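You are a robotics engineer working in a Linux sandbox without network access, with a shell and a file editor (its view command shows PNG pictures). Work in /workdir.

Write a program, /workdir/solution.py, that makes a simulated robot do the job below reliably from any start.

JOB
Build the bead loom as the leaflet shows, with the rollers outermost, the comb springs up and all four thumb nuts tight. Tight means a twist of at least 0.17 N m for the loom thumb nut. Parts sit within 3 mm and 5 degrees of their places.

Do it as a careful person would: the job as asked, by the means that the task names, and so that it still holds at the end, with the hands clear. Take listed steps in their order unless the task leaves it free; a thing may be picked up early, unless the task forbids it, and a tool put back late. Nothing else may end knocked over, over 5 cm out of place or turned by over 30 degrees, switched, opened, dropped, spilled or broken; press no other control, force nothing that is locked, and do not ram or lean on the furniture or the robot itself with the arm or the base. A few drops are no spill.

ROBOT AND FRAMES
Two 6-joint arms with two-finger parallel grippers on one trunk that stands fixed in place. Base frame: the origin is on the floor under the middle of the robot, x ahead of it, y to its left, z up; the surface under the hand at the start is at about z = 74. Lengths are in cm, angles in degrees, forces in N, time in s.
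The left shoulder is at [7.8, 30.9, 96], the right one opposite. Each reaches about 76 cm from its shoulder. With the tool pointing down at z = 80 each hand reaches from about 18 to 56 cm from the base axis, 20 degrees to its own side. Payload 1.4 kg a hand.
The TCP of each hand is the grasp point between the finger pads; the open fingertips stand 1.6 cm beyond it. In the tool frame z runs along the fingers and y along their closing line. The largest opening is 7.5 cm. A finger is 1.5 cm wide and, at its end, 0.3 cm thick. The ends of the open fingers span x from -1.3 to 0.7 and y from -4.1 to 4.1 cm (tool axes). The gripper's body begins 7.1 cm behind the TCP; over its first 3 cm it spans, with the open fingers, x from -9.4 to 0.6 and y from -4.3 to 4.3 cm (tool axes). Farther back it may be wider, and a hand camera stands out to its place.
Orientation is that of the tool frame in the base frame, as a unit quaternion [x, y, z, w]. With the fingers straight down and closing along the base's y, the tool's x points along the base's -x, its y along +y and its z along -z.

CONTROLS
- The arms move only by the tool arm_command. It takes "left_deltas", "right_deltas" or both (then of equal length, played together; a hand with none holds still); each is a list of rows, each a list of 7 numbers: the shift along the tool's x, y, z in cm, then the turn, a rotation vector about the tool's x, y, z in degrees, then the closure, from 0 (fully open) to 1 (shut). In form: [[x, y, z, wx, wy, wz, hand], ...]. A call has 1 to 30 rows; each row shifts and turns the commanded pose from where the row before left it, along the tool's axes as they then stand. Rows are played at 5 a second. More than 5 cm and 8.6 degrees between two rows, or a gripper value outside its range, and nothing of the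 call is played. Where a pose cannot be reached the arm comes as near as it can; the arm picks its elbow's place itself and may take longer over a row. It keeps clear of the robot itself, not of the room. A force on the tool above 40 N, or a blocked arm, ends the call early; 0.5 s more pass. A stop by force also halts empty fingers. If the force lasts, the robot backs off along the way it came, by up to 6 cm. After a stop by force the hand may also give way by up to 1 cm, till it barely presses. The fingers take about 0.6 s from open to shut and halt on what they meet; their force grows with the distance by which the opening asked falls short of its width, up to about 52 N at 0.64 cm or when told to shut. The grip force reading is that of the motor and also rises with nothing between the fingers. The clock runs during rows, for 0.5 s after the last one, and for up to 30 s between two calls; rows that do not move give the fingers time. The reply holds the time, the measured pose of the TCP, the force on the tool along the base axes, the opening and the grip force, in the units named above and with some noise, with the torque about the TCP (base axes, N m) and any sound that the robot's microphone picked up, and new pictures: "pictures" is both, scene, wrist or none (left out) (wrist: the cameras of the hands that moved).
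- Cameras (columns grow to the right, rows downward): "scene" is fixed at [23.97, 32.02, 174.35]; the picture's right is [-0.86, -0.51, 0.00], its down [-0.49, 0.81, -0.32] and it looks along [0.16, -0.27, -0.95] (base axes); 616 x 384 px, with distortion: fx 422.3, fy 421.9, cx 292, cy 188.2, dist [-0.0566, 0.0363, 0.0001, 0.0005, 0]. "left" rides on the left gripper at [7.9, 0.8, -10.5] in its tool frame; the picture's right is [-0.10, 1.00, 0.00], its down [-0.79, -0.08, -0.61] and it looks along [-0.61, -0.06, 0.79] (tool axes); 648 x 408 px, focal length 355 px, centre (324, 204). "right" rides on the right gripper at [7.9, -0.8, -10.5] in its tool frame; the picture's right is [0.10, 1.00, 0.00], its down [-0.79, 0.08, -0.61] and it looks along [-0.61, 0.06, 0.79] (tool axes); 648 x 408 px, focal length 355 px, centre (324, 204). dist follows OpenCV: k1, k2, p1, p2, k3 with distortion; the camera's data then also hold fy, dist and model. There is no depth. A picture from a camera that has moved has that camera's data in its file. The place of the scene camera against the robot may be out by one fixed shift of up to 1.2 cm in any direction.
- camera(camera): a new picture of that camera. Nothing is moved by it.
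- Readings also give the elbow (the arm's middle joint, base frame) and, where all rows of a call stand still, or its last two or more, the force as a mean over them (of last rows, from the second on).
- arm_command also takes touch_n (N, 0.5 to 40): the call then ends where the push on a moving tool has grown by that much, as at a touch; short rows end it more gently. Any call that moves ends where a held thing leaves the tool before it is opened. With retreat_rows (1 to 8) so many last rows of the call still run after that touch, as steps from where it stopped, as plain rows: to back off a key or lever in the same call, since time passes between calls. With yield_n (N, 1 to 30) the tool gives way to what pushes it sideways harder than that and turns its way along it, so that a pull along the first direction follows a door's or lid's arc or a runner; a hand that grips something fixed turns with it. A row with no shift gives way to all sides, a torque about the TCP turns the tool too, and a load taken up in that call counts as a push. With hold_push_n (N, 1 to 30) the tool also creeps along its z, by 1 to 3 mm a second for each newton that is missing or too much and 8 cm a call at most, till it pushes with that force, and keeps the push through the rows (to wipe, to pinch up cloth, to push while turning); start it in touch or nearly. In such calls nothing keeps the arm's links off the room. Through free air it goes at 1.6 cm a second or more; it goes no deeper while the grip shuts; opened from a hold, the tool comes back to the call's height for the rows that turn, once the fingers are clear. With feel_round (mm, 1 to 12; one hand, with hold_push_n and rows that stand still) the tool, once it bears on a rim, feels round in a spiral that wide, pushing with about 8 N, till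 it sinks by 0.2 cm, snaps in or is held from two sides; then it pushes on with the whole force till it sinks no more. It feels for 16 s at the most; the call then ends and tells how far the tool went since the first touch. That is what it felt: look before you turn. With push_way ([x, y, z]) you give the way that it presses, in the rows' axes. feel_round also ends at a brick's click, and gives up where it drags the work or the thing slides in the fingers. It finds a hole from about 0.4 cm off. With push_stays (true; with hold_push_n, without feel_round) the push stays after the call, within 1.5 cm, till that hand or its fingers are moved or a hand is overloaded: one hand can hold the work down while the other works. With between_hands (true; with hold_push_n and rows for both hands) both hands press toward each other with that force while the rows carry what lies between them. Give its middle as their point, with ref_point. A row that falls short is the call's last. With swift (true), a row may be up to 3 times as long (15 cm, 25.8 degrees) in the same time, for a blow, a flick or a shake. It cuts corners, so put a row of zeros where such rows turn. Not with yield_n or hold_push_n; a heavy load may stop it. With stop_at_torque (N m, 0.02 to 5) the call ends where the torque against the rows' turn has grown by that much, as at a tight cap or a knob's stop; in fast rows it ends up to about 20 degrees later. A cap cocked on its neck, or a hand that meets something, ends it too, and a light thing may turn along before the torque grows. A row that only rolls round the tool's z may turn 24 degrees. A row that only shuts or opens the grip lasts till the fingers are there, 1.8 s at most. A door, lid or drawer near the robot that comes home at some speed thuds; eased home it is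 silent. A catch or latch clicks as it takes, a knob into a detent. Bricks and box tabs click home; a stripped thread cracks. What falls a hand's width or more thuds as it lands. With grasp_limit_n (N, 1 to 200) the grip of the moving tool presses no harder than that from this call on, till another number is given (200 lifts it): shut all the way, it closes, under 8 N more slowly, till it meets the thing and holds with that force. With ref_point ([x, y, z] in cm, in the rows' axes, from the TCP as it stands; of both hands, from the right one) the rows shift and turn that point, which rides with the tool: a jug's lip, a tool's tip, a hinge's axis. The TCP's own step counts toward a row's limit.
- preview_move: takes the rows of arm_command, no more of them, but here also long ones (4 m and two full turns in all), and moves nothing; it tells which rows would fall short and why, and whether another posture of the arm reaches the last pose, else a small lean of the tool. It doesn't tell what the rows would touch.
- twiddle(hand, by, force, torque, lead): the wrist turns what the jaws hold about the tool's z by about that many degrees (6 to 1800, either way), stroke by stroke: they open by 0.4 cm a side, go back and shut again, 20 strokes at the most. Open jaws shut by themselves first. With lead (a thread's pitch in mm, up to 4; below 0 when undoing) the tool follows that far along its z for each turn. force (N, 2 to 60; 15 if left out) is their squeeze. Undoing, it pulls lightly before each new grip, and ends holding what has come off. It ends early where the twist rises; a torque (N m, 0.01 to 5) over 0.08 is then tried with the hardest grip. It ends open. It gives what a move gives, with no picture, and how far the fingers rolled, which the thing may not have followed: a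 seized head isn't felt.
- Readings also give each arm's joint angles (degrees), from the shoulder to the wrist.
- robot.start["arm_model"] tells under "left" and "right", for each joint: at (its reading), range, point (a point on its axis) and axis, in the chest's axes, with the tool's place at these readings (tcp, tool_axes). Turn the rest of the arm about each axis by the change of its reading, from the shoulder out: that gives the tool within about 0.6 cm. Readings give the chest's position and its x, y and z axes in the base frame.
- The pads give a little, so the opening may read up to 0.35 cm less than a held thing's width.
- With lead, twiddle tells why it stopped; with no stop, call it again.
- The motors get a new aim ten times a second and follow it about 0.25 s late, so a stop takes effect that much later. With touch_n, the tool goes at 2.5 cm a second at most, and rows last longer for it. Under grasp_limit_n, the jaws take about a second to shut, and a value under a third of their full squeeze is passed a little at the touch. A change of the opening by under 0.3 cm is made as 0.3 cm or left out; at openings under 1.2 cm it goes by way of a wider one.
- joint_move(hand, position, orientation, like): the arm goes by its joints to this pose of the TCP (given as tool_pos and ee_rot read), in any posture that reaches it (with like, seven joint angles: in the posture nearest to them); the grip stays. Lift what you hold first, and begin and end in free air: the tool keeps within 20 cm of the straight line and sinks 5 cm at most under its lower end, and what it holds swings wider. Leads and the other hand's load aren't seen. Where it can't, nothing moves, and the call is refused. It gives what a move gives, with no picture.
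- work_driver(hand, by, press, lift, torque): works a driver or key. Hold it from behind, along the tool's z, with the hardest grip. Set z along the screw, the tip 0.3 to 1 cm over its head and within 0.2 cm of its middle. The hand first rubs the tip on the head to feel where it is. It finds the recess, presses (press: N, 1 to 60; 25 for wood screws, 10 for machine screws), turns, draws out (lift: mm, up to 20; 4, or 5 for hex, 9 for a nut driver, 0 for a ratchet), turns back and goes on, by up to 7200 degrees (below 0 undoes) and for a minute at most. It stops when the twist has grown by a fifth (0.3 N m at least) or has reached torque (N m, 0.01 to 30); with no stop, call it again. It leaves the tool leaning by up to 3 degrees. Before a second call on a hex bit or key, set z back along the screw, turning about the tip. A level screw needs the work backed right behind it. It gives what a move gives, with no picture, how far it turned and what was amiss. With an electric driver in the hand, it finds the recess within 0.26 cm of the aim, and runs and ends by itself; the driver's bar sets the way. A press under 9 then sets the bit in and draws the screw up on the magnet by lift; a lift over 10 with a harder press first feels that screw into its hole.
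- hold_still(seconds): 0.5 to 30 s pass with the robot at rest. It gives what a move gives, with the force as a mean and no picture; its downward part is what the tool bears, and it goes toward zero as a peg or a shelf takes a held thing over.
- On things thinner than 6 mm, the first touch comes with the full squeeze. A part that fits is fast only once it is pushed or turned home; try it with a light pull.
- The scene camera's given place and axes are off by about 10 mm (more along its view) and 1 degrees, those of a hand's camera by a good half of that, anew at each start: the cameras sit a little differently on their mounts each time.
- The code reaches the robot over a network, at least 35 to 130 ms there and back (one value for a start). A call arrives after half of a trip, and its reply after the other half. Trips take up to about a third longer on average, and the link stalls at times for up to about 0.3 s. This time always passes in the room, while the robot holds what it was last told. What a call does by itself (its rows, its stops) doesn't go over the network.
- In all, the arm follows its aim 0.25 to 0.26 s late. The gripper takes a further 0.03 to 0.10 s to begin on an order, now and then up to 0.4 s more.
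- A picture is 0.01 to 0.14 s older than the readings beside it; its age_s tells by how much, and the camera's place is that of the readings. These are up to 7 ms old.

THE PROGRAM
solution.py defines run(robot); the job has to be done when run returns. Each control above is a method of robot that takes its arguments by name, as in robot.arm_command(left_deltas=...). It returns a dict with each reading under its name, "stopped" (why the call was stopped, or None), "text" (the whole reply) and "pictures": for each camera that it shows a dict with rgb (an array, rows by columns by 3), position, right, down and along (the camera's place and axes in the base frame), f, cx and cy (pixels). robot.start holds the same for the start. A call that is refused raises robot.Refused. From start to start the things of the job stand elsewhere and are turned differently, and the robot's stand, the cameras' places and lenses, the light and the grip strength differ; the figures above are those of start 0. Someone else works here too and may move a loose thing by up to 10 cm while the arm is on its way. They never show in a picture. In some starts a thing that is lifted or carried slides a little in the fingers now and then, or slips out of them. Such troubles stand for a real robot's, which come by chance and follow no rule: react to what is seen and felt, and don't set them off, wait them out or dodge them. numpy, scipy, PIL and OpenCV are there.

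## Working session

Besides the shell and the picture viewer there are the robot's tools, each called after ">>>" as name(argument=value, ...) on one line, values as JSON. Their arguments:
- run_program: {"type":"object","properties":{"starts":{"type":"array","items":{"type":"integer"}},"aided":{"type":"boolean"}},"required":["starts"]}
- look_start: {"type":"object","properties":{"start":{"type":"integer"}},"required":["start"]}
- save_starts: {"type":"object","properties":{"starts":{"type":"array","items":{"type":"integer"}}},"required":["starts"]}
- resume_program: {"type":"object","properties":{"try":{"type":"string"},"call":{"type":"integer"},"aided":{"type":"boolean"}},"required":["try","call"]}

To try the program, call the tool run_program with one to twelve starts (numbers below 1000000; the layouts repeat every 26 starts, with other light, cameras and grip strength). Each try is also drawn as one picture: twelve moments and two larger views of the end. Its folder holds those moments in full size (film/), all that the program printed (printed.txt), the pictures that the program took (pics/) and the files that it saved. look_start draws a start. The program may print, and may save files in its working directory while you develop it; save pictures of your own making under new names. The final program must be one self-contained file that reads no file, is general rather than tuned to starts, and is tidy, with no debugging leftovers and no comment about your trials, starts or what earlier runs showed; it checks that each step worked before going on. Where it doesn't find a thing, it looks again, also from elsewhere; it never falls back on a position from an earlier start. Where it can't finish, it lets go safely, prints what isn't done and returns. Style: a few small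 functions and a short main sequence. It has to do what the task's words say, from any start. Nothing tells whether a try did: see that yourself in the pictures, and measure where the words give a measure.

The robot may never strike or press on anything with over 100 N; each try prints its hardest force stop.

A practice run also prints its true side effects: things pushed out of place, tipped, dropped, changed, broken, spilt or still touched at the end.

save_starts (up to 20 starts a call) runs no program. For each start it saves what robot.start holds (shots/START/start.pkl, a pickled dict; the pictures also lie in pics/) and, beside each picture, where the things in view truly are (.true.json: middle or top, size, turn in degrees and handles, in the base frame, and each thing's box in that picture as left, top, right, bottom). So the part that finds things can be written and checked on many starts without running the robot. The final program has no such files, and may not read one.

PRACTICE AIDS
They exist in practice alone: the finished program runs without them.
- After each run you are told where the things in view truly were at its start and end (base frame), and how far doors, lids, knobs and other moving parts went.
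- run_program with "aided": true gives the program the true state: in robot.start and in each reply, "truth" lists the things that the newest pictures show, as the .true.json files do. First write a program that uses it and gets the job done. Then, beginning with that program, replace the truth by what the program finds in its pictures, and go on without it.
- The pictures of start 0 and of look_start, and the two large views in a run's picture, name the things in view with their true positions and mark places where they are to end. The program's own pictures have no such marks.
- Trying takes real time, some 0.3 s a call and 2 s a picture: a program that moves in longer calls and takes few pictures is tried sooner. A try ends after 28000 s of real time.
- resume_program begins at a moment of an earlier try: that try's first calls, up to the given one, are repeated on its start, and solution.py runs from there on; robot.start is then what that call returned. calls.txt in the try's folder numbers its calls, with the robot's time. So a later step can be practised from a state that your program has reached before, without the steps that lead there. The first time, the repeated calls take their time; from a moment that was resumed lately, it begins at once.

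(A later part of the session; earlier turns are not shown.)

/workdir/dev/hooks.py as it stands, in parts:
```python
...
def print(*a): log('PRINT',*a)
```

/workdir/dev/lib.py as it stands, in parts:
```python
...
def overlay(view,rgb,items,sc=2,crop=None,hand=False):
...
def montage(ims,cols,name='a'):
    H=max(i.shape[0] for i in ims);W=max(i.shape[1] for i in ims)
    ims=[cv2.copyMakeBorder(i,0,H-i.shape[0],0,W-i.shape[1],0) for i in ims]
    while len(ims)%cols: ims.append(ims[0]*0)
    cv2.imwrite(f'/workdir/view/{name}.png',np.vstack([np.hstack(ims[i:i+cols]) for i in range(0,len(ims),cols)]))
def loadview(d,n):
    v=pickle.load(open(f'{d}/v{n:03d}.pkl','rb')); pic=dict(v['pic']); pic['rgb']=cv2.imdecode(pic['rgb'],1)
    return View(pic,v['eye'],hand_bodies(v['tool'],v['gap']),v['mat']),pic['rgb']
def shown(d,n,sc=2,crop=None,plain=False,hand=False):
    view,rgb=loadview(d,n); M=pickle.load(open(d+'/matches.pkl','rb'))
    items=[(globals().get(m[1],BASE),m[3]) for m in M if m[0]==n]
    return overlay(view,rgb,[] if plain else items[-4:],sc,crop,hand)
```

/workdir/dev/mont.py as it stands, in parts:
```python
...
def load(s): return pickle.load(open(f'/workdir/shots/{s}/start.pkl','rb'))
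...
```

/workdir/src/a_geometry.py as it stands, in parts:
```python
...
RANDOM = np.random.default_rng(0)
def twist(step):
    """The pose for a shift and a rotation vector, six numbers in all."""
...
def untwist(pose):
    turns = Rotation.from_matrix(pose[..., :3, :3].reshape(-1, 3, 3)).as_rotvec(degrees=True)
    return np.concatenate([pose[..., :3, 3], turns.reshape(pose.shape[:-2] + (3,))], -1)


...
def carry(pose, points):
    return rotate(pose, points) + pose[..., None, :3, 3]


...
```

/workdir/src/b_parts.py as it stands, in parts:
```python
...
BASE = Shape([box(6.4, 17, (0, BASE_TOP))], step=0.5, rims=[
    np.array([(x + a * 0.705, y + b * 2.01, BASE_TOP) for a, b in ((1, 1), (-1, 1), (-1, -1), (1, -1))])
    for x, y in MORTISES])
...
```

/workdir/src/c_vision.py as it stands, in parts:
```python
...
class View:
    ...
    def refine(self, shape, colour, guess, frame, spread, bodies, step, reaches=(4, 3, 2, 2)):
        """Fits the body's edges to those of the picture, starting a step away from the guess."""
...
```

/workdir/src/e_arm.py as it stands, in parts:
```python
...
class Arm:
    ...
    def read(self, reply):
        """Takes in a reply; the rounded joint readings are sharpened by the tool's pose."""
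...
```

```bash
cd /workdir; ls runs | tail -8; for s in 0 4 16 19; do echo start $s; grep CHECKPOINT runs/017_start$s/log.txt | awk '{printf "%s%s %s real %s cpu %s | ", $1,$2,$4,$(NF-2),$NF} END {print ""}' | cut -c1-1500; ls runs/017_start$s/v*.pkl | wc -l; done; cat dev/lg.sh dev/sv.py dev/lib.py dev/build.py
```

```text
016_start0
016_start16
016_start19
016_start4
017_start0
017_start16
017_start19
017_start4
start 0
[52127s] real real 98 cpu 6 | [68178s] real real 145 cpu 17 | [85206s] taken real 170 cpu 17 | [141280s] put real 285 cpu 19 | [154300s] taken real 311 cpu 20 | [344510s] trouble real 740 cpu 27 | [362543s] taken real 780 cpu 28 | [451649s] put real 1000 cpu 33 | [469676s] taken real 1033 cpu 33 | [513732s] trouble real 1157 cpu 35 | [522755s] trouble real 1183 cpu 35 | [542793s] taken real 1237 cpu 37 | [566827s] put real 1304 cpu 39 | [582856s] taken real 1342 cpu 40 | [7391043s] put real 1737 cpu 51 | [7561069s] taken real 1764 cpu 52 | [8901229s] put real 2039 cpu 63 | [9041255s] taken real 2069 cpu 63 | [9291290s] put real 2131 cpu 65 | [9401308s] trouble real 2154 cpu 67 | 
202
start 4
[48121s] real real 93 cpu 6 | [64174s] real real 147 cpu 19 | [82207s] taken real 175 cpu 20 | [131274s] put real 282 cpu 21 | [142293s] taken real 307 cpu 22 | [175343s] put real 411 cpu 24 | [190369s] taken real 446 cpu 25 | [235426s] trouble real 569 cpu 26 | [256469s] trouble real 637 cpu 27 | [275499s] taken real 670 cpu 28 | [302545s] taken real 748 cpu 29 | [355611s] trouble real 889 cpu 30 | [376647s] taken real 939 cpu 32 | [406701s] taken real 1018 cpu 33 | [450757s] trouble real 1137 cpu 34 | 
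81
start 16
[51127s] real real 94 cpu 5 | [67182s] real real 149 cpu 19 | [83210s] taken real 172 cpu 20 | [144295s] put real 311 cpu 23 | [158321s] taken real 340 cpu 24 | [214394s] put real 495 cpu 26 | [227416s] taken real 527 cpu 27 | [525745s] trouble real 1251 cpu 33 | [554794s] taken real 1336 cpu 35 | [586838s] put real 1434 cpu 36 | [600861s] taken real 1464 cpu 37 | [627904s] put real 1555 cpu 38 | [643934s] taken real 1595 cpu 40 | [662963s] put real 1647 cpu 41 | [678994s] taken real 1683 cpu 42 | [6991027s] put real 1735 cpu 43 | [7121050s] taken real 1757 cpu 44 | [8401208s] trouble real 2059 cpu 50 | [8691265s] taken real 2138 cpu 51 | [9571376s] put real 2344 cpu 58 | [9701401s] taken real 2372 cpu 58 | [10371485s] put real 2529 cpu 60 | [10411500s] trouble real 2543 cpu 61 | [10591534s] taken real 2585 cpu 62 | [10801567s] put real 2644 cpu 63 | [10921591s] taken real 2670 cpu 63 | [11181631s] put real 2740 cpu 65 | [11221644s] trouble real 2754 cpu 65 | 
211
start 19
[50125s] real real 94 cpu 6 | [66178s] real real 145 cpu 20 | [81205s] taken real 168 cpu 20 | [140284s] trouble real 308 cpu 24 | [148301s] trouble real 326 cpu 25 | [158321s] trouble real 350 cpu 27 | [166337s] trouble real 369 cpu 28 | 
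50
# lg.sh run from to [filter]
awk -v a=$2 -v b=$3 '{n=substr($1,2)+0; if(n>=a&&n<=b)print}' /workdir/runs/$1/log.txt | grep -v "stops so far: [0-9]*'\]" | grep -E "${4:-.}" | sed -E 's/ +/ /g; s/\[ /[/g; s/ \]/]/g; s/^\[([0-9]+) [0-9]+s\]/\1/; s/([ [-])0\./\1./g' | cut -c1-${W:-150}
# sv.py run sc cols crop|- n[p]...
exec(open('/workdir/dev/lib.py').read())
d=glob.glob('/workdir/runs/'+sys.argv[1]+'*')[0]; sc=int(sys.argv[2]); crop=None if sys.argv[4]=='-' else list(map(int,sys.argv[4].split(',')))
montage([shown(d,int(a.strip('ph')),sc,crop,'p' in a,'h' in a) for a in sys.argv[5:]],int(sys.argv[3]))
import glob,pickle,sys,os,json,time
for _f in sorted(glob.glob('/workdir/src/*.py')): exec(compile(open(_f).read(),_f,'exec'))
np.set_printoptions(precision=2,suppress=True,linewidth=200)
def campose(pic):
    T=np.eye(4); T[:3]=np.c_[pic['right'],pic['down'],pic['along'],pic['position']]; return T
def overlay(view,rgb,items,sc=2,crop=None,hand=False):
    im=cv2.resize(rgb[:,:,::-1].copy(),None,fx=sc,fy=sc,interpolation=cv2.INTER_CUBIC)
    def dots(px,col):
        for u,v in px:
            if abs(u)<3000 and abs(v)<3000: cv2.circle(im,(int(((u+.5)*sc-.5)*16),int(((v+.5)*sc-.5)*16)),12,col,-1,cv2.LINE_AA,4)
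    for i,(sh,T) in enumerate(items):
        idx,o=view.visible_edges(sh,T,[b for j,b in enumerate(items) if j!=i]); px=view.project(carry(T,sh.edges[idx,:3])); dots(px[o],(0,255,255)); dots(px[~o],(255,255,0))
    if hand:
        for sh,T in view.hand: dots(view.project(carry(T,sh.edges[:,:3])),(255,0,255))
    im=im[::-1,::-1].copy()
    if crop is not None: im=im[crop[1]*sc:crop[3]*sc,crop[0]*sc:crop[2]*sc]
    return im
def montage(ims,cols,name='a'):
    H=max(i.shape[0] for i in ims);W=max(i.shape[1] for i in ims)
    ims=[cv2.copyMakeBorder(i,0,H-i.shape[0],0,W-i.shape[1],0) for i in ims]
    while len(ims)%cols: ims.append(ims[0]*0)
    cv2.imwrite(f'/workdir/view/{name}.png',np.vstack([np.hstack(ims[i:i+cols]) for i in range(0,len(ims),cols)]))
def loadview(d,n):
    v=pickle.load(open(f'{d}/v{n:03d}.pkl','rb')); pic=dict(v['pic']); pic['rgb']=cv2.imdecode(pic['rgb'],1)
    return View(pic,v['eye'],hand_bodies(v['tool'],v['gap']),v['mat']),pic['rgb']
def shown(d,n,sc=2,crop=None,plain=False,hand=False):
    view,rgb=loadview(d,n); M=pickle.load(open(d+'/matches.pkl','rb'))
    items=[(globals().get(m[1],BASE),m[3]) for m in M if m[0]==n]
    return overlay(view,rgb,[] if plain else items[-4:],sc,crop,hand)
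# usage: build.py main.py [state.pkl]  -> solution.py with dev hooks
import sys,glob,base64
s=''.join(open(f).read() for f in sorted(glob.glob('/workdir/src/*.py')))
if len(sys.argv)>1:
    s+='\n'+open('/workdir/dev/hooks.py').read()
    s+='\nSTATE=%s\n'%('pickle.loads(__import__("base64").b64decode(%r))'%base64.b64encode(open(sys.argv[2],'rb').read()) if len(sys.argv)>2 else None)
    s+=open(sys.argv[1]).read()
    s+='''
def run(robot):
    try: main(Spy(robot))
    except Exception: log(traceback.format_exc())
    pickle.dump(PLAYS,open('plays.pkl','wb')); pickle.dump(MATCHES,open('matches.pkl','wb')); log('END real %.0f cpu %.0f'%(time.time()-T0,time.process_time()))
'''
open('/workdir/solution.py','w').write(s.rstrip()+'\n'); compile(s,'solution.py','exec')

if len(sys.argv)>1:
    import subprocess; r=subprocess.run('mkdir -p /tmp/smoke && cd /tmp/smoke && python3 -c "import runpy; runpy.run_path(\'/workdir/solution.py\')[\'log\'](1)"; python3 -m pyflakes /workdir/solution.py 2>/dev/null | grep undefined',shell=True)
```

```bash
cd /workdir; W=130 bash dev/lg.sh 017_start4 60 460 'plan |TAKE|PUT|TROUBLE|PRINT|CHEEK' | awk '/TAKE|PUT|plan|TROUBLE|PRINT/{print; n=0; next} {n++; if(n<=4)print}' | cut -c1-110 | head -90
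```

```text
64 plan cheek left seat 1 cost .1 w 1.4 pick [41.9 32.97 80.03] [.01 .13 -.99] put z [-. -.13 -.99]
64 TAKE
68 v29 CHEEK n156 e0.90 c1.00 at [41.97 32.99 76.11] d [.07 -.04 .07] [-.73 -.38 -.22]
68 v29 CHEEK n154 e0.91 c1.00 at [41.96 32.99 76.1] d [.06 -.04 .07] [-.74 -.28 -.32]
70 v30 CHEEK n127 e0.83 c0.99 at [41.97 32.9 76.01] d [-. -.1 -.1] [-.33 -.1 .41]
70 v30 CHEEK n132 e0.80 c0.99 at [41.98 32.98 76.09] d [.02 -.01 -.01] [.25 -.27 -.19]
82 PUT
85 v31 CHEEK n110 e0.75 c0.98 at [55.71 14.99 79.52] d [-.02 -.15 .31] [.03 -.04 -.13]
87 v32 CHEEK n106 e0.79 c0.98 at [55.48 14.77 77.97] d [.01 -.03 -.26] [-2.09 .11 .04]
96 v33 CHEEK n106 e0.76 c1.00 at [55.56 14.57 77.84] d [. -.01 .01] [-.1 .01 -.1]
105 v34 CHEEK n106 e0.78 c0.98 at [55.58 14.59 77.99] d [. . .] [.01 -.04 -.02]
131 plan cheek left seat 3 cost .0 w 1.4 pick [47.35 32.68 80.1] [-. .01 -1.] put z [-. -. -1.]
131 TAKE
134 v38 CHEEK n155 e0.86 c1.00 at [47.4 32.61 76.18] d [.06 -.09 .08] [.55 .1 .03]
134 v38 CHEEK n154 e0.90 c1.00 at [47.39 32.61 76.2] d [.05 -.09 .1] [.58 .12 .07]
136 v39 CHEEK n150 e0.82 c1.00 at [47.44 32.58 76.13] d [.04 -.03 -.05] [-.68 -.17 -.17]
136 v39 CHEEK n147 e0.85 c1.00 at [47.44 32.58 76.18] d [.04 -.04 -.01] [-.72 -.2 -.18]
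142 PUT
145 v40 CHEEK n120 e0.65 c1.00 at [46.5 14.77 79.16] d [.04 -.09 -.17] [.33 -.62 -.44]
145 v40 CHEEK n120 e0.67 c1.00 at [46.5 14.76 79.16] d [.04 -.1 -.18] [.33 -.63 -.56]
147 v41 CHEEK n120 e0.76 c1.00 at [46.58 14.67 78.39] d [. .03 .02] [.53 -.03 .2]
156 v42 CHEEK n120 e0.76 c1.00 at [46.59 14.73 78.11] d [-. .02 .04] [-.33 .03 .05]
175 plan cheek left seat 0 cost 3.8 w 6.8 pick [57.85 32.05 79.91] [.7 -.05 -.71] put z [.71 -.01 -.71]
175 TAKE
178 v47 CHEEK n119 e0.87 c1.00 at [58.2 31.96 75.94] d [-.15 -.07 -.08] [.02 .8 .09]
178 v47 CHEEK n116 e0.78 c0.88 at [58.22 31.95 75.94] d [-.12 -.07 -.07] [-.03 .33 .42]
180 v48 CHEEK n118 e0.95 c1.00 at [58.22 31.93 75.95] d [.03 -.03 .01] [.04 -.1 .01]
180 v48 CHEEK n120 e0.82 c0.84 at [58.24 31.93 75.95] d [.04 -.03 .01] [.02 -.27 .05]
190 PUT
192 v49 CHEEK n146 e0.92 c0.98 at [54.72 -10.67 79.68] d [.09 -. .03] [-.04 -2.47 -.]
194 v50 CHEEK n146 e0.87 c1.00 at [54.55 -10.35 78.39] d [-.02 -. -.01] [. .48 -.02]
200 v51 CHEEK n146 e0.86 c1.00 at [54.97 -10.33 78.] d [.01 -. -.] [.01 -.09 .1]
209 v52 CHEEK n147 e0.85 c1.00 at [54.86 -10.42 77.72] d [.03 . .01] [.02 -.53 -.14]
235 TROUBLE in lower stopped in row 3 (left hand): the arm was blocked; the commanded pose is now the measured
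235 TROUBLE in put stopped in row 3 (left hand): the arm was blocked; the commanded pose is now the measured o
235 PRINT cheek: stopped in row 3 (left hand): the arm was blocked; the commanded pose is now the measured one
241 v55 CHEEK n145 e0.85 c0.90 at [50.51 -1.66 79.74] d [-.05 .03 .01] [1.02 1.22 .23]
252 plan cheek right seat 0 cost 1.9 w 1.4 pick [50.61 -1.97 81.56] [.31 .53 -.79] put z [.01 .61 -.79]
252 TAKE
256 v56 CHEEK n108 e0.79 c1.00 at [50.71 -1.88 77.71] d [-.03 -.13 .07] [-.38 .3 -.39]
256 v56 CHEEK n107 e0.84 c1.00 at [50.75 -1.77 77.67] d [.02 -.02 .02] [-.11 .29 -.66]
256 TROUBLE in take the cheek lies otherwise than it seemed
256 PRINT cheek: the cheek lies otherwise than it seemed
261 plan cheek right seat None cost 3.9 w 1.4 pick [50.6 -1.83 81.64] [.19 .33 -.92] put z [.19 -.33 -.92]
261 TAKE
264 v58 CHEEK n119 e0.95 c1.00 at [50.83 -1.83 77.74] d [.18 -.14 .08] [-.57 -.11 .02]
264 v58 CHEEK n124 e0.96 c1.00 at [50.85 -1.84 77.74] d [.19 -.15 .07] [-.65 -.24 -.]
266 v59 CHEEK n122 e0.87 c1.00 at [50.79 -1.72 77.65] d [-.05 .11 -.1] [.71 .54 .34]
266 v59 CHEEK n132 e0.85 c1.00 at [50.7 -1.97 77.8] d [-.14 -.14 .05] [-.1 .55 .72]
288 plan cheek right seat 0 cost 1.6 w 1.4 pick [39.24 -3.39 79.65] [-.07 .11 -.99] put z [. .13 -.99]
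288 TAKE
291 v61 CHEEK n161 e0.94 c0.97 at [39.27 -3.41 75.66] d [.06 -.07 .] [.4 .28 .15]
291 v61 CHEEK n162 e0.98 c0.99 at [39.27 -3.4 75.68] d [.06 -.06 .02] [.39 .26 .11]
293 v62 CHEEK n161 e0.83 c0.97 at [39.28 -3.46 75.64] d [.01 -.05 -.02] [.07 .02 .03]
293 v62 CHEEK n163 e0.85 c0.99 at [39.28 -3.45 75.66] d [. -.05 -.] [.06 -. .02]
302 PUT
304 v63 CHEEK n95 e0.83 c0.99 at [55.09 -10.17 79.72] d [-.02 -.03 .08] [-.64 .54 -.02]
306 v64 CHEEK n95 e0.88 c0.99 at [55.13 -10.27 78.44] d [-.01 .04 -.05] [.61 .16 -.02]
315 v65 CHEEK n95 e0.85 c0.98 at [55.11 -10.29 77.74] d [.01 -.01 .02] [-.2 -.17 .08]
324 v66 CHEEK n95 e0.83 c1.00 at [55.11 -10.29 78.01] d [-.01 .01 .04] [-.15 -.03 .05]
355 TROUBLE in put the cheek does not sit right
355 PRINT cheek: the cheek does not sit right
360 plan cheek right seat None cost 5.2 w 6.8 pick [54.75 -10.27 80.25] [.38 -.01 -.92] put z [.2 .33 -.92]
360 TAKE
363 v71 CHEEK n132 e0.89 c1.00 at [54.84 -10.31 76.25] d [-.17 -.03 .05] [-.02 .89 .17]
363 v71 CHEEK n133 e0.80 c0.97 at [54.91 -10.32 76.26] d [-.1 -.05 .06] [-.19 .09 .34]
365 v72 CHEEK n132 e0.92 c1.00 at [54.81 -10.29 76.23] d [-.03 .02 -.02] [-.05 .16 .18]
365 v72 CHEEK n131 e0.76 c0.97 at [54.82 -10.29 76.23] d [-.02 .02 -.02] [-.11 .05 .04]
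390 plan cheek left seat 0 cost 4.6 w 6.8 pick [52.35 32.38 79.98] [.7 -.04 -.71] put z [.71 -.01 -.71]
390 TAKE
394 v74 CHEEK n129 e0.93 c1.00 at [52.61 32.28 75.97] d [-.23 -.1 -.11] [.1 .23 .32]
394 v74 CHEEK n129 e0.78 c0.95 at [52.61 32.28 75.97] d [-.22 -.1 -.11] [.11 .21 .24]
396 v75 CHEEK n132 e0.93 c1.00 at [52.61 32.27 75.99] d [-. -. .01] [-.09 .02 -.21]
396 v75 CHEEK n132 e0.80 c0.95 at [52.62 32.28 75.99] d [.01 -. .01] [-.09 -.1 -.41]
406 PUT
408 v76 CHEEK n147 e0.84 c0.96 at [54.78 -10.36 79.23] d [. -.01 -.] [-.16 -.82 -.21]
410 v77 CHEEK n147 e0.86 c0.97 at [54.65 -10.22 78.63] d [.01 -. .] [-.06 -.24 -.16]
416 v78 CHEEK n147 e0.87 c0.99 at [54.94 -10.3 77.99] d [-.02 . -.] [.03 .42 -.01]
425 v79 CHEEK n147 e0.84 c0.99 at [54.97 -10.27 77.83] d [-. -. -.] [-.03 .07 -.06]
450 TROUBLE in lower stopped in row 3 (left hand): the arm was blocked; the commanded pose is now the measured
450 TROUBLE in put stopped in row 3 (left hand): the arm was blocked; the commanded pose is now the measured o
450 PRINT cheek: stopped in row 3 (left hand): the arm was blocked; the commanded pose is now the measured one
```

```bash
cd /workdir; W=130 bash dev/lg.sh 017_start4 48 64 'CHEEK|RACK|cheek' | cut -c1-110 | head -30; python3 dev/sv.py 017_start4 1 2 - 27p 38p 40p 46p
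```

```text
54 v24 patch FULL_RACK 1698 n92 e0.25 c0.60 [54.76 30.79 74.06 -.01 -.02 33.76]
57 v25 patch FULL_RACK 6301 n225 e0.72 c0.96 [50.14 32.55 74.02 .09 .23 -93.45]
57 v25 CHEEK n136 e0.99 c1.00 at [41.89 33.04 76.04] d [-.01 . .] [. -.01 -.08]
57 v25 CHEEK n135 e0.84 c0.97 at [41.89 33.04 76.05] d [-.02 . .02] [. -.03 -.09]
57 v25 CHEEK n138 e0.94 c0.98 at [47.35 32.7 76.09] d [-.05 -. .07] [.06 -. -.1]
57 v25 CHEEK n137 e0.98 c1.00 at [47.36 32.7 76.08] d [-.04 -. .06] [.05 -. .]
57 v25 CHEEK n133 e0.98 c1.00 at [52.85 32.37 76.07] d [-.04 -. .06] [.06 .04 .05]
57 v25 CHEEK n132 e0.88 c0.99 at [52.84 32.37 76.08] d [-.05 -. .07] [.06 .03 -.04]
57 v25 CHEEK n117 e0.82 c0.97 at [58.35 32.02 76.01] d [-.03 -.02 .01] [-.03 -.02 -.32]
57 v25 CHEEK n118 e0.65 c0.91 at [58.32 32.03 76.02] d [-.06 -.01 .01] [-. -.01 .33]
57 v25 CHEEK n136 e0.99 c1.00 at [41.89 33.04 76.04] d [. . .] [.01 -. -.]
57 v25 CHEEK n135 e0.84 c0.97 at [41.89 33.04 76.05] d [-. -. .01] [. -.02 -.02]
57 v25 CHEEK n138 e0.94 c0.98 at [47.34 32.7 76.1] d [-.01 . .01] [.03 -.01 .02]
57 v25 CHEEK n138 e0.97 c1.00 at [47.35 32.7 76.09] d [-. . .] [.03 -.01 .1]
57 v25 CHEEK n133 e0.98 c1.00 at [52.84 32.38 76.08] d [-.01 . .01] [.04 .03 .04]
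57 v25 CHEEK n132 e0.88 c0.99 at [52.82 32.37 76.09] d [-.03 . .02] [.04 .02 -.09]
57 v25 CHEEK n117 e0.82 c0.97 at [58.34 32.02 76.02] d [-. -. .] [-.03 -.02 -.06]
57 v25 CHEEK n117 e0.68 c0.90 at [58.32 32.03 76.02] d [-.02 .01 .01] [-. -.01 .48]
64 cheek None [41.9 33.03 78.56] [.1 .23 -93.53]
64 cheek None [47.35 32.69 78.63] [.17 .29 -93.53]
64 cheek None [52.84 32.36 78.6] [.11 .36 -93.35]
64 cheek None [58.35 32.02 78.54] [.07 .15 -93.83]
64 plan cheek left seat 1 cost .1 w 1.4 pick [41.9 32.97 80.03] [.01 .13 -.99] put z [-. -.13 -.99]
```

View /workdir/view/a.png

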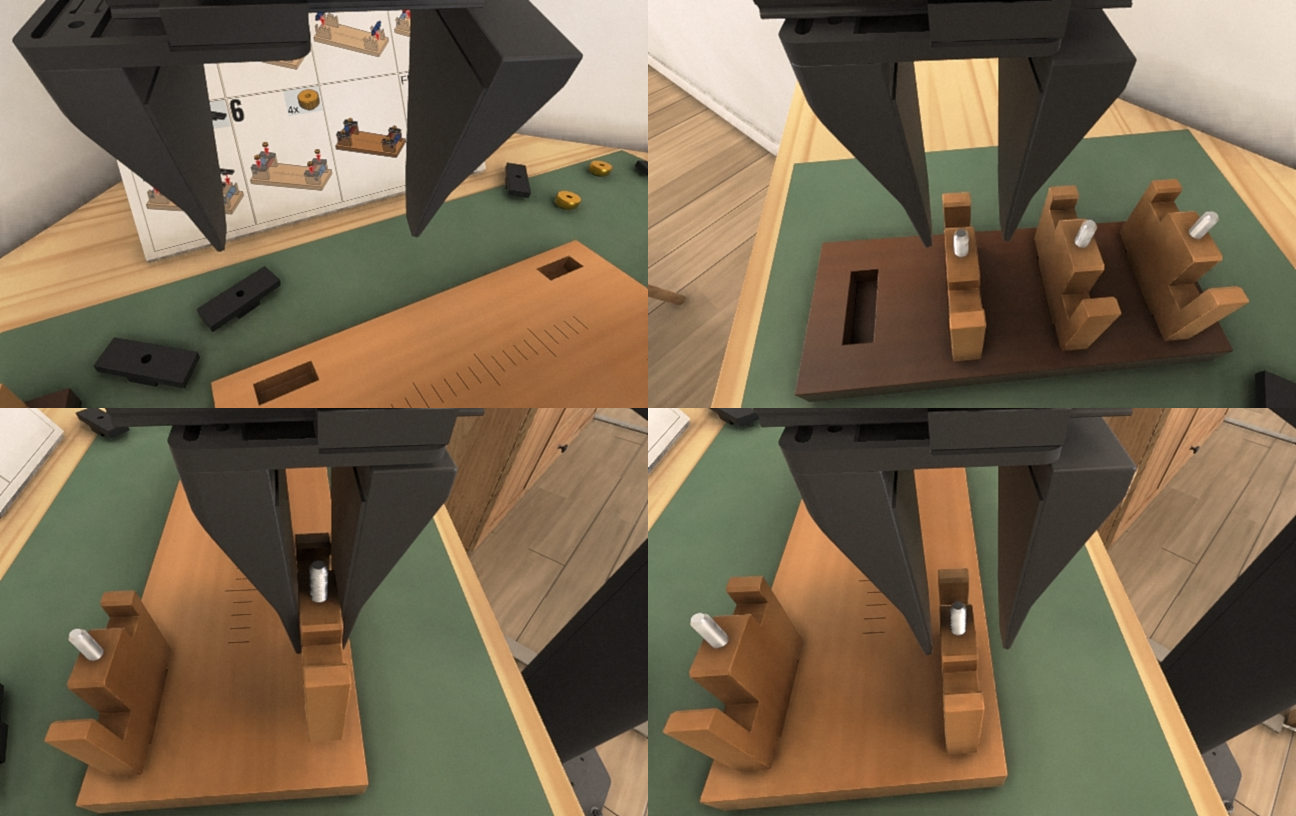

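```bash
cd /workdir; W=140 bash dev/lg.sh 017_start19 118 166 | grep -v CHECKP | cut -c1-140 | head -60;  W=140 bash dev/lg.sh 017_start0 509 513 | cut -c1-140; W=140 bash dev/lg.sh 017_start4 351 355
```

```text
118 v37 CHEEK n122 e0.70 c0.97 at [51.86 24.34 77.31] d [-.01 -.09 -.07] [-.53 .02 -.1]
118 v37 CHEEK n122 e0.70 c0.97 at [51.86 24.32 77.3] d [-.01 -.11 -.08] [-.62 .05 -.12]
118 v37 FRAME n150 e0.87 c1.00 at [47.83 11.67 73.89] d [-. -.05 -.11] [.16 -.2 .02]
118 rest h 1.17 xy [. .02] [-1.56 -.03 .11] F [-1.5 . 2.9]
120 v38 CHEEK n119 e0.72 c0.97 at [51.76 24.53 78.03] d [-.01 -.04 -.03] [-.3 .15 .01]
120 v38 CHEEK n119 e0.72 c0.97 at [51.75 24.53 78.03] d [-.02 -.05 -.04] [-.3 .19 -.08]
120 v38 FRAME n151 e0.88 c1.00 at [47.8 11.76 73.97] d [-.03 .09 -.03] [.16 -.17 -.02]
121 settle in 1 miss [-.04 -.86 -.32 .71 . -.23]
122 v39 CHEEK n119 e0.66 c0.97 at [51.98 24.52 78.04] d [.01 .04 .03] [.24 -.06 -.01]
122 v39 CHEEK n119 e0.67 c0.97 at [51.98 24.53 78.05] d [.01 .05 .04] [.29 -.1 -.02]
122 v39 FRAME n150 e0.87 c1.00 at [47.79 11.76 73.97] d [-.01 -. -.03] [.13 -.17 -.03]
123 settle in 1 miss [.09 -.23 .41 .73 -.14 .]
124 v40 CHEEK n119 e0.68 c0.98 at [51.94 24.43 77.91] d [-. . .] [.01 .03 -.04]
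124 v40 CHEEK n119 e0.67 c0.98 at [51.94 24.44 77.91] d [-. .01 .01] [.06 .03 -.06]
124 v40 FRAME n151 e0.88 c1.00 at [47.79 11.75 73.96] d [. -.02 -.04] [.12 -.17 .03]
124 settle in 0 miss [-.11 -.7 .34 .73 -.15 .05]
124 LOWER off [.12 .03 1.7] [-.8 .17 -.04]
124 rest h 1.70 xy [.12 .03] [-.8 .17 -.04] F [-.5 -.1 -1.4]
125 sink h 1.10 xy [-.11 .1] [-.56 .89 -.04] F [-2.9 .7 -.5]
126 press h .26 xy [.05 .19] [-.34 .08 -.04] F [1.3 .2 .4]
127 press h -.25 xy [.06 .2] [-.31 -.08 -.05] F [.5 .4 .5]
128 press h -.27 xy [.07 .2] [-.31 -.08 -.05] F [-.1 .7 1.8]
129 press h -.41 xy [.04 .13] [-.49 -.02 -.05] F [-.4 1. 6.1]
130 press h -.41 xy [.04 .13] [-.49 -.02 -.05] F [1. .6 7.6]
131 press h -.52 xy [.02 .16] [-.51 .08 -.02] F [.2 .3 10.]
132 press h -.53 xy [.02 .15] [-.58 .09 -.] F [-1. .3 11.4]
133 press h -.61 xy [.01 .08] [-.56 .12 -.1] F [.7 1.4 14.6]
134 press h -.71 xy [-. .1] [-.61 .18 .02] F [.7 1.5 17.9]
135 press h -.72 xy [-.01 .1] [-.61 .2 .02] F [-1.7 1. 18.9]
136 v41 CHEEK n119 e0.70 c0.99 at [51.84 24.73 76.05] d [. .15 .12] [.79 -.15 .07]
136 v41 CHEEK n119 e0.70 c0.99 at [51.85 24.74 76.05] d [.01 .16 .13] [.8 -.18 .1]
136 v41 FRAME n150 e0.99 c1.00 at [47.8 12.1 73.89] d [.01 .36 -.11] [.08 -.25 .06]
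136 rest h -.07 xy [.03 -.03] [.33 -.09 .1] F [-3.2 -.6 1.7]
136 LET_GO
140 v42 FRAME n160 e0.99 c1.00 at [47.79 12.16 74.01] d [-.01 .06 .01] [. -.32 -.03]
140 v42 CHEEK n141 e0.87 c0.99 at [51.83 24.55 75.95] d [.02 -.27 -.28] [-1.57 . -.34]
140 v42 CHEEK n136 e0.82 c1.00 at [51.82 24.56 75.96] d [.01 -.26 -.27] [-1.53 .03 -.38]
140 TROUBLE in put the cheek does not sit right
140 PRINT cheek: the cheek does not sit right
140 RECOVER
145 v43 FRAME n295 e0.83 c1.00 at [47.37 12. 74.41] d [-.42 -.16 .41] [-.19 .19 -.04]
145 PLAN_NEXT
145 plan cheek left seat 1 cost .4 w 1.4 pick [51.4 24.44 79.95] [. .1 -.99] put z [-. .13 -.99]
145 TAKE
148 v44 CHEEK n130 e0.37 c1.00 at [52.9 24.54 76.02] d [1.48 .16 .07] [.4 -3.7 -.47]
148 v44 CHEEK n124 e0.25 c0.93 at [52.63 25.19 76.05] d [1.21 .8 .1] [-.24 -.77 .07]
148 TROUBLE in take the cheek is not where it was
148 PRINT cheek: the cheek is not where it was
148 RECOVER
153 v45 FRAME n336 e0.75 c1.00 at [47.82 11.41 73.9] d [.45 -.59 -.1] [.03 -.95 -.06]
155 v46 patch CHEEK 1062 n127 e0.81 c0.97 [51.68 24.54 76.41 -.69 .32 -88.33]
155 PLAN_NEXT
155 plan cheek left seat 0 cost 2.0 w 6.8 pick [51.46 24.55 80.46] [.37 .01 -.93] put z [.38 .01 -.92]
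155 TAKE
158 v47 CHEEK n130 e0.75 c0.95 at [51.83 24.33 76.15] d [.15 -.2 -.25] [.08 .13 -.19]
158 v47 CHEEK n131 e0.87 c1.00 at [51.79 24.33 76.15] d [.11 -.21 -.26] [.03 .63 -.1]
158 TROUBLE in take the cheek lies otherwise than it seemed
158 PRINT cheek: the cheek lies otherwise than it seemed
158 RECOVER
163 v48 FRAME n296 e0.85 c1.00 at [47.78 11.37 73.9] d [-.04 -.04 -.1] [-.02 -1.01 -.01]
509 v113 CHEEK n146 e0.75 c1.00 at [53.64 -3.28 76.07] d [-.06 -.01 .] [-.13 .8 -.01]
509 v113 FRAME n63 e1.00 c1.00 at [48.13 9. 73.99] d [-.08 .19 -.01] [.29 .01 .23]
509 rest h -.06 xy [.21 -.08] [-.06 .73 .14] F [-1.7 1. 2.8]
509 LET_GO
513 v114 FRAME n65 e0.97 c1.00 at [48.07 8.86 74.04] d [-.06 -.13 .04] [.21 .02 -.25]
513 v114 CHEEK n130 e0.91 c1.00 at [53.57 -3.43 76.09] d [.26 -.08 -.11] [.04 .33 .]
513 v114 CHEEK n130 e0.73 c0.94 at [53.61 -3.43 76.09] d [.29 -.07 -.1] [.08 -.18 -.12]
513 TROUBLE in put the cheek does not sit right
513 PRINT cheek: the cheek does not sit right
513 CHECKPOINT trouble real 1157 cpu 35
513 RECOVER
351 v68 CHEEK n95 e0.84 c0.98 at [55.05 -10.24 76.31] d [.03 .01 -.03] [.29 -.3 .18]
351 v68 FRAME n99 e1.00 c0.99 at [50.71 2.34 74.1] d [-.04 .09 .1] [.11 .18 .08]
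351 rest h .06 xy [.02 -.] [.36 -.5 .02] F [3.3 -.6 3.3]
351 LET_GO
355 v69 FRAME n102 e1.00 c0.99 at [50.81 2.2 74.11] d [.1 -.13 .11] [.04 .15 -.13]
355 v69 CHEEK n119 e0.77 c1.00 at [55.25 -10.53 76.14] d [.14 -.16 -.15] [-.71 -1.2 -.1]
355 v69 CHEEK n123 e0.89 c1.00 at [55.12 -10.45 76.2] d [.01 -.08 -.09] [-.06 . -.62]
355 TROUBLE in put the cheek does not sit right
355 PRINT cheek: the cheek does not sit right
355 CHECKPOINT trouble real 889 cpu 30
355 RECOVER
```

```bash
cd /workdir; cat > dev/sv.py <<'EOF'
# sv.py run sc cols crop|- n[p][h]...
exec(open('/workdir/dev/lib.py').read())
d=glob.glob('/workdir/runs/'+sys.argv[1]+'*')[0]; sc=int(sys.argv[2]); crop=None if sys.argv[4]=='-' else list(map(int,sys.argv[4].split(',')))
montage([shown(d,int(a.strip('ph')),sc,crop,'p' in a,'h' in a) for a in sys.argv[5:]],int(sys.argv[3]))
EOF
python3 dev/sv.py 017_start19 1 2 - 40 42 43 45; head -12 runs/017_start19/log.txt | cut -c1-200; grep -E "^\[[0-9]+ [0-9]+s\] (left|right)" runs/017_start*/log.txt | cut -c1-220
```

```text
[9 20s]   v2 patch BASE 28059 n277 e0.80 c1.00 [47.78 11.4  72.71 -3.74 -2.23  1.98]
[9 20s]   v2 BASE n277 e0.79 c1.00 at [48.02 11.25 72.49] d [ 0.23 -0.15 -0.22] [-0.04 -0.56 -0.03]
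[11 25s]   v3 BASE n235 e0.82 c0.99 at [47.59 11.06 75.24] d [-0.19 -0.34  1.24] [-1.08  0.75 -0.58]
[13 30s]   v4 BASE n164 e1.00 c1.00 at [47.15 11.71 74.15] d [-0.63  0.31  0.15] [-0.28  1.72 -0.53]
[15 37s]   v5 BASE n213 e0.99 c1.00 at [47.61 12.54 73.63] d [-0.17  1.14 -0.37] [ 2.15  2.1  -0.13]
[17 43s]   v6 BASE n153 e0.89 c1.00 at [46.75 10.25 73.89] d [-1.03 -1.16 -0.11] [-1.17  0.15  0.22]
[19 47s]   v7 BASE n148 e0.95 c1.00 at [47.33 11.53 74.09] d [-0.45  0.13  0.09] [-0.23 -0.3  -0.1 ]
[21 53s]   v8 BASE n262 e0.73 c0.99 at [47.93 11.16 73.41] d [ 0.15 -0.24 -0.59] [-0.09  0.34 -0.06]
[23 58s]   v9 BASE n242 e0.94 c0.99 at [47.67 11.55 74.42] d [-0.11  0.15  0.42] [-0.5   0.68 -0.15]
[25 63s]   v10 BASE n210 e0.85 c1.00 at [47.95 11.93 74.17] d [0.17 0.53 0.17] [-0.22  0.33 -0.12]
[27 67s]   v11 BASE n277 e0.81 c1.00 at [47.77 11.41 73.72] d [-0.01  0.01 -0.28] [ 0.11 -0.94  0.01]
[27 67s] left [ 0.52  1.73 -3.74  5.39  2.31 -0.25  0.67 -3.28 -0.76 -0.07 -0.63  0.2  -0.13 -0.22 -0.25 -0.03  0.25] [  8.01   0.67  -9.91 -28.33 -31.87  92.27]
runs/017_start0/log.txt:[29 68s] left [ 4.29  0.87 -0.62 -0.23 -1.14 -4.24 -0.55 -1.22  0.2   0.18 -0.62  0.03 -0.01 -0.19 -0.05 -0.2   0.27] [  7.92   0.79 -11.12 -28.6  -31.42  91.46]
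runs/017_start0/log.txt:[52 127s] right [ 3.23 -0.03 -0.04 -3.22  0.38 -2.14  2.13 -0.94  0.37  0.05 -0.04  0.03 -0.01 -0.27  0.06 -0.13  0.15] [  8.15  -0.32 -10.07 -30.62 -27.65  80.66]
runs/017_start16/log.txt:[27 66s] left [-0.1   0.7  -2.15  5.04  1.05  0.28  1.92 -2.32 -0.94 -0.79 -0.28  0.2  -0.06 -0.36 -0.08 -0.01  0.1 ] [  8.43   0.25  -9.9  -28.96 -31.76  91.77]
runs/017_start16/log.txt:[51 127s] right [-0.91 -0.21  0.35 -5.35  2.54 -1.11 -0.89 -2.93  0.73 -0.6   0.04  0.02 -0.01 -0.19  0.04  0.04  0.08] [  7.62  -0.37  -9.88 -30.31 -28.22  81.16]
runs/017_start19/log.txt:[27 67s] left [ 0.52  1.73 -3.74  5.39  2.31 -0.25  0.67 -3.28 -0.76 -0.07 -0.63  0.2  -0.13 -0.22 -0.25 -0.03  0.25] [  8.01   0.67  -9.91 -28.33 -31.87  92.27]
runs/017_start19/log.txt:[50 125s] right [ 2.42  1.07 -1.04  4.28 -3.47  1.95  2.86 -3.93  0.75  0.05  0.25  0.06  0.04  0.16 -0.02 -0.31 -0.18] [  8.27  -0.46 -10.73 -31.17 -27.36  80.9 ]
runs/017_start4/log.txt:[25 60s] left [-0.86  0.34  1.65 -0.11 -0.29  0.99  0.85 -0.44 -0.04 -0.14 -1.59 -0.03 -0.03 -0.26 -0.16 -0.15  0.01] [  7.88   0.65 -10.51 -27.71 -31.43  91.31]
runs/017_start4/log.txt:[48 121s] right [-1.07 -0.11 -0.01  0.65 -0.16 -1.05 -0.37 -0.51  0.27 -0.26  0.13  0.01  0.03 -0.31  0.09 -0.13  0.  ] [  7.58  -1.04 -10.01 -30.42 -27.76  81.25]
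```

View /workdir/view/a.png

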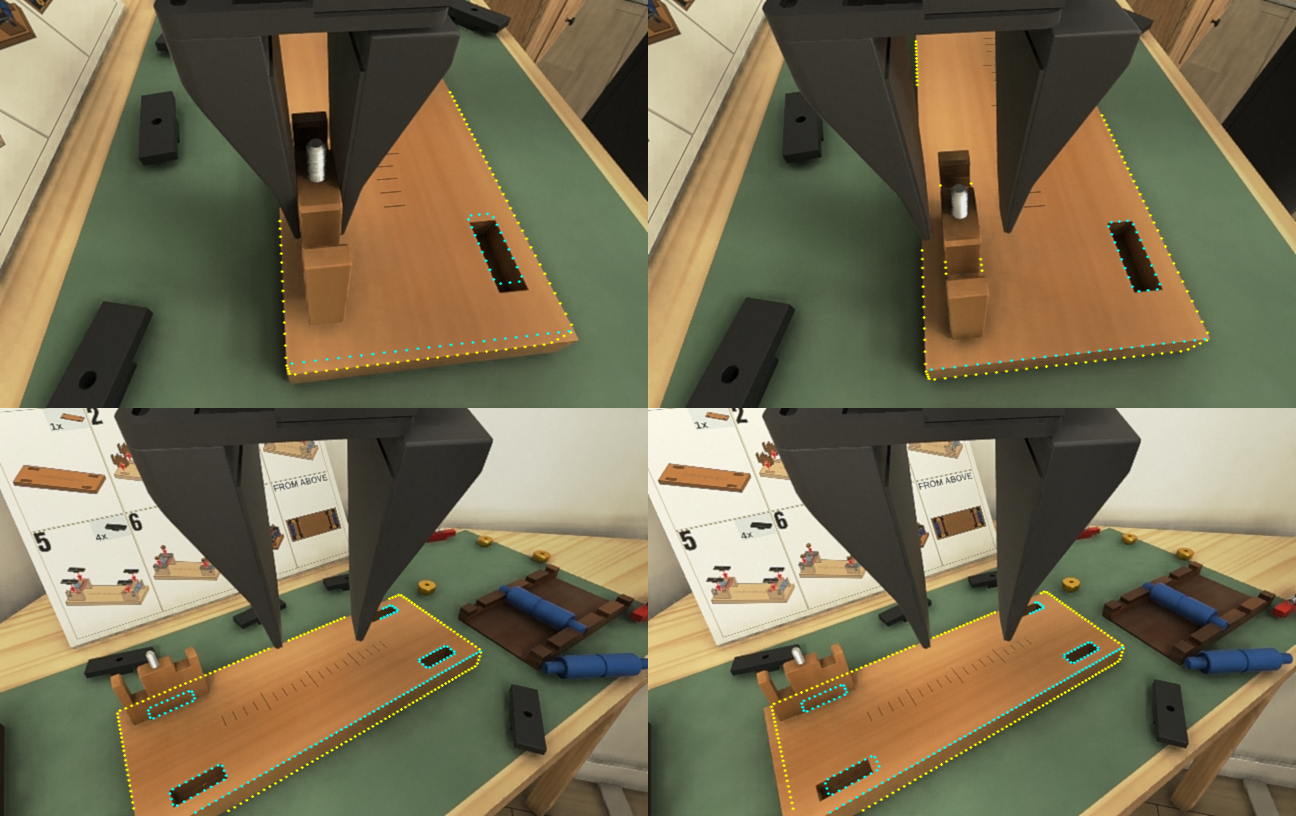

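```bash
cd /workdir; python3 - <<'EOF'
import json,glob,collections
for s in range(26):
    seen={}
    for f in glob.glob(f'shots/{s}/pics/*.true.json')+glob.glob(f'shots/{s}/*.true.json'):
        d=json.load(open(f)); items=d if isinstance(d,list) else d.get('things',d.get('truth',d))
        for t in items:
            seen.setdefault(t['name'].rstrip(' 0123456789'),set()).add(tuple(t.get('size') or ()))
    if s==0: print(items[0]); print(seen)
    print(s,[v for k,v in seen.items() if 'base' in k])
EOF
```

```text
{'name': 'loom base', 'centre': [47.3, 7.1, 75.1], 'size': [34.0, 12.8, 2.2], 'yaw': -90.0, 'tilt': 0, 'foot_top_z': [74.0, 76.2], 'box': [0, 168, 201, 272]}
{'loom base': {(34.0, 12.8, 2.2)}, 'loom cheek': {(6.8, 1.4, 7.9)}, 'saddle cap': {(6.8, 2.3, 1.4)}, 'warp roller': {(2.4, 10.6, 2.4)}, 'comb bar': {(1.2, 10.4, 2.3)}, 'loom thumb nut': {(2.4, 2.4, 1.4)}}
0 [{(34.0, 12.8, 2.2)}]
1 [{(34.0, 12.8, 2.2)}]
2 [{(34.0, 12.8, 2.2)}]
3 [{(34.0, 12.8, 2.2)}]
4 [{(34.0, 12.8, 2.2)}]
5 [{(34.0, 12.8, 2.2)}]
6 [{(34.0, 12.8, 2.2)}]
7 [{(34.0, 12.8, 2.2)}]
8 [{(34.0, 12.8, 2.2)}]
9 [{(34.0, 12.8, 2.2)}]
10 [{(34.0, 12.8, 2.2)}]
11 [{(34.0, 12.8, 2.2)}]
12 [{(34.0, 12.8, 2.2)}]
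13 [{(34.0, 12.8, 2.2)}]
14 [{(34.0, 12.8, 2.2)}]
15 [{(34.0, 12.8, 2.2)}]
16 [{(34.0, 12.8, 2.2)}]
17 [{(34.0, 12.8, 2.2)}]
18 [{(34.0, 12.8, 2.2)}]
19 [{(34.0, 12.8, 2.2)}]
20 [{(34.0, 12.8, 2.2)}]
21 [{(34.0, 12.8, 2.2)}]
22 [{(34.0, 12.8, 2.2)}]
23 [{(34.0, 12.8, 2.2)}]
24 [{(34.0, 12.8, 2.2)}]
25 [{(34.0, 12.8, 2.2)}]
```

```bash
cd /workdir; python3 - <<'EOF'
import pickle
for s in range(26):
    d=pickle.load(open(f'shots/{s}/start.pkl','rb'))
    print(s,[(n,round(p['f'],1),p.get('fy'),p['cx'],p['cy'],p.get('dist'),p['rgb'].shape[:2]) for n,p in d['pictures'].items() if n!='scene'])
v=pickle.load(open('runs/017_start19/v043.pkl','rb')); print({k:v for k,v in v['pic'].items() if k!='rgb'})
EOF
```

```text
0 [('right', 354.7, None, 324.0, 204.0, None, (408, 648)), ('left', 354.7, None, 324.0, 204.0, None, (408, 648))]
1 [('right', 354.7, None, 324.0, 204.0, None, (408, 648)), ('left', 354.7, None, 324.0, 204.0, None, (408, 648))]
2 [('right', 354.7, None, 324.0, 204.0, None, (408, 648)), ('left', 354.7, None, 324.0, 204.0, None, (408, 648))]
3 [('right', 354.7, None, 324.0, 204.0, None, (408, 648)), ('left', 354.7, None, 324.0, 204.0, None, (408, 648))]
4 [('right', 354.7, None, 324.0, 204.0, None, (408, 648)), ('left', 354.7, None, 324.0, 204.0, None, (408, 648))]
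5 [('right', 354.7, None, 324.0, 204.0, None, (408, 648)), ('left', 354.7, None, 324.0, 204.0, None, (408, 648))]
6 [('right', 354.7, None, 324.0, 204.0, None, (408, 648)), ('left', 354.7, None, 324.0, 204.0, None, (408, 648))]
7 [('right', 354.7, None, 324.0, 204.0, None, (408, 648)), ('left', 354.7, None, 324.0, 204.0, None, (408, 648))]
8 [('right', 354.7, None, 324.0, 204.0, None, (408, 648)), ('left', 354.7, None, 324.0, 204.0, None, (408, 648))]
9 [('right', 354.7, None, 324.0, 204.0, None, (408, 648)), ('left', 354.7, None, 324.0, 204.0, None, (408, 648))]
10 [('right', 354.7, None, 324.0, 204.0, None, (408, 648)), ('left', 354.7, None, 324.0, 204.0, None, (408, 648))]
11 [('right', 354.7, None, 324.0, 204.0, None, (408, 648)), ('left', 354.7, None, 324.0, 204.0, None, (408, 648))]
12 [('right', 354.7, None, 324.0, 204.0, None, (408, 648)), ('left', 354.7, None, 324.0, 204.0, None, (408, 648))]
13 [('right', 354.7, None, 324.0, 204.0, None, (408, 648)), ('left', 354.7, None, 324.0, 204.0, None, (408, 648))]
14 [('right', 354.7, None, 324.0, 204.0, None, (408, 648)), ('left', 354.7, None, 324.0, 204.0, None, (408, 648))]
15 [('right', 354.7, None, 324.0, 204.0, None, (408, 648)), ('left', 354.7, None, 324.0, 204.0, None, (408, 648))]
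16 [('right', 354.7, None, 324.0, 204.0, None, (408, 648)), ('left', 354.7, None, 324.0, 204.0, None, (408, 648))]
17 [('right', 354.7, None, 324.0, 204.0, None, (408, 648)), ('left', 354.7, None, 324.0, 204.0, None, (408, 648))]
18 [('right', 354.7, None, 324.0, 204.0, None, (408, 648)), ('left', 354.7, None, 324.0, 204.0, None, (408, 648))]
19 [('right', 354.7, None, 324.0, 204.0, None, (408, 648)), ('left', 354.7, None, 324.0, 204.0, None, (408, 648))]
20 [('right', 354.7, None, 324.0, 204.0, None, (408, 648)), ('left', 354.7, None, 324.0, 204.0, None, (408, 648))]
21 [('right', 354.7, None, 324.0, 204.0, None, (408, 648)), ('left', 354.7, None, 324.0, 204.0, None, (408, 648))]
22 [('right', 354.7, None, 324.0, 204.0, None, (408, 648)), ('left', 354.7, None, 324.0, 204.0, None, (408, 648))]
23 [('right', 354.7, None, 324.0, 204.0, None, (408, 648)), ('left', 354.7, None, 324.0, 204.0, None, (408, 648))]
24 [('right', 354.7, None, 324.0, 204.0, None, (408, 648)), ('left', 354.7, None, 324.0, 204.0, None, (408, 648))]
25 [('right', 354.7, None, 324.0, 204.0, None, (408, 648)), ('left', 354.7, None, 324.0, 204.0, None, (408, 648))]
{'position': array([ 25.18,  24.98, 102.47]), 'right': array([ 0.4898,  0.8719, -0.004 ]), 'down': array([ 0.4813, -0.2666,  0.835 ]), 'along': array([ 0.727 , -0.4108, -0.5502]), 'f': 354.7, 'cx': 324.0, 'cy': 204.0, 'age_s': 0.046}
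```

```bash
cd /workdir; cat > /tmp/t1.py <<'EOF'
exec(open('/workdir/dev/lib.py').read())
d='/workdir/runs/017_start19'; M=pickle.load(open(d+'/matches.pkl','rb'))
for n in (2,3,8,11,45):
    view,rgb=loadview(d,n); m=[m for m in M if m[0]==n and m[1] in('BASE','FRAME')][-1]
    for f in (354.7,345,365):
        view.focal=f; best=None
        for k in range(40):
            g=m[3]@twist(RANDOM.normal(size=6)*[.3,.5,.5,.7,.7,.5]*(k>0)); fr=g.copy(); fr[:3,3]=carry(g,BASE.centre)[0]
            r=view.refine(BASE,'wood',g,fr,(3,3,3,5,5,5),[],np.zeros(6),(10,8,6,4,3,2,2))
            if best is None or r.edges>best.edges: best=r
        print(n,f,'was %.2f'%m[5],'best %.2f'%best.edges,best.seen,untwist(inv(m[3])@best.pose))
EOF
python3 /tmp/t1.py
```

```text
2 354.7 was 0.79 best 0.80 277 [ 0.01 -0.01 -0.01  0.02 -0.03  0.02]
2 345 was 0.79 best 0.79 277 [-2.09  1.02  2.1  -0.12  2.77 -0.08]
2 365 was 0.79 best 0.92 277 [-0.53  0.63  0.72 -0.44  3.38 -0.47]
3 354.7 was 0.82 best 0.82 235 [-0.    0.01  0.   -0.03 -0.   -0.02]
3 345 was 0.82 best 0.83 235 [-0.59  0.29  0.47 -0.32  0.1  -0.4 ]
3 365 was 0.82 best 0.81 237 [ 0.59 -0.26 -0.46  0.32  0.02  0.41]
8 354.7 was 0.73 best 1.00 252 [-0.46  1.02  0.65 -0.06  0.5   0.01]
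8 345 was 0.73 best 0.99 250 [-0.83  1.15  1.12 -0.46  0.42 -0.29]
8 365 was 0.73 best 0.98 251 [-0.05  0.86  0.13  0.3   0.51  0.29]
11 354.7 was 0.81 best 0.78 278 [ 0.18 -0.21 -0.23  0.09 -0.81  0.08]
11 345 was 0.81 best 0.80 278 [-0.49 -0.09  0.29 -0.09 -0.5  -0.12]
11 365 was 0.81 best 0.87 275 [ 0.31  0.32 -0.06 -0.14  1.21 -0.15]
45 354.7 was 0.75 best 0.73 237 [ 0.09 -0.11 -0.11 -0.03 -0.46 -0.03]
45 345 was 0.75 best 0.75 235 [-1.02  0.89  1.05 -0.15  1.18 -0.19]
45 365 was 0.75 best 0.71 238 [ 0.79 -0.6  -0.75  0.47 -0.68  0.48]
```

```bash
cd /workdir; cat > /tmp/t1.py <<'EOF'
exec(open('/workdir/dev/lib.py').read())
d='/workdir/runs/017_start19'; M=pickle.load(open(d+'/matches.pkl','rb')); ims=[]
for n in (2,11,40):
    view,rgb=loadview(d,n); m=[m for m in M if m[0]==n and m[1] in('BASE','FRAME')][-1]
    best=None
    for k in range(250):
        g=m[3]@twist(RANDOM.normal(size=6)*[.6,.8,.8,1.5,2.5,1]*(k>0)); fr=g.copy(); fr[:3,3]=carry(g,BASE.centre)[0]
        r=view.refine(BASE,'wood',g,fr,(3,3,3,5,5,5),[],np.zeros(6),(12,10,8,6,4,3,2,2))
        if r.seen>.8*m[4] and (best is None or r.edges>best.edges): best=r
    print(n,'was %.2f'%m[5],'best %.2f'%best.edges,best.seen,untwist(inv(m[3])@best.pose))
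    ims.append(overlay(view,rgb,[(BASE,best.pose)],1)); r2=rgb.copy(); r2[view.masks['wood']]=(r2[view.masks['wood']]*.5+[127,0,127]).astype(np.uint8); ims.append(overlay(view,r2,[],1))
montage(ims,2)
EOF
python3 /tmp/t1.py
```

```text
2 was 0.79 best 0.80 276 [-0.02 -0.01  0.02  0.07  0.04  0.06]
11 was 0.81 best 0.79 275 [ 0.17  0.78 -0.21 -0.04 -0.8  -0.02]
40 was 0.88 best 0.84 129 [ 0.03  0.4   0.07 -0.23 -0.41  0.09]
```

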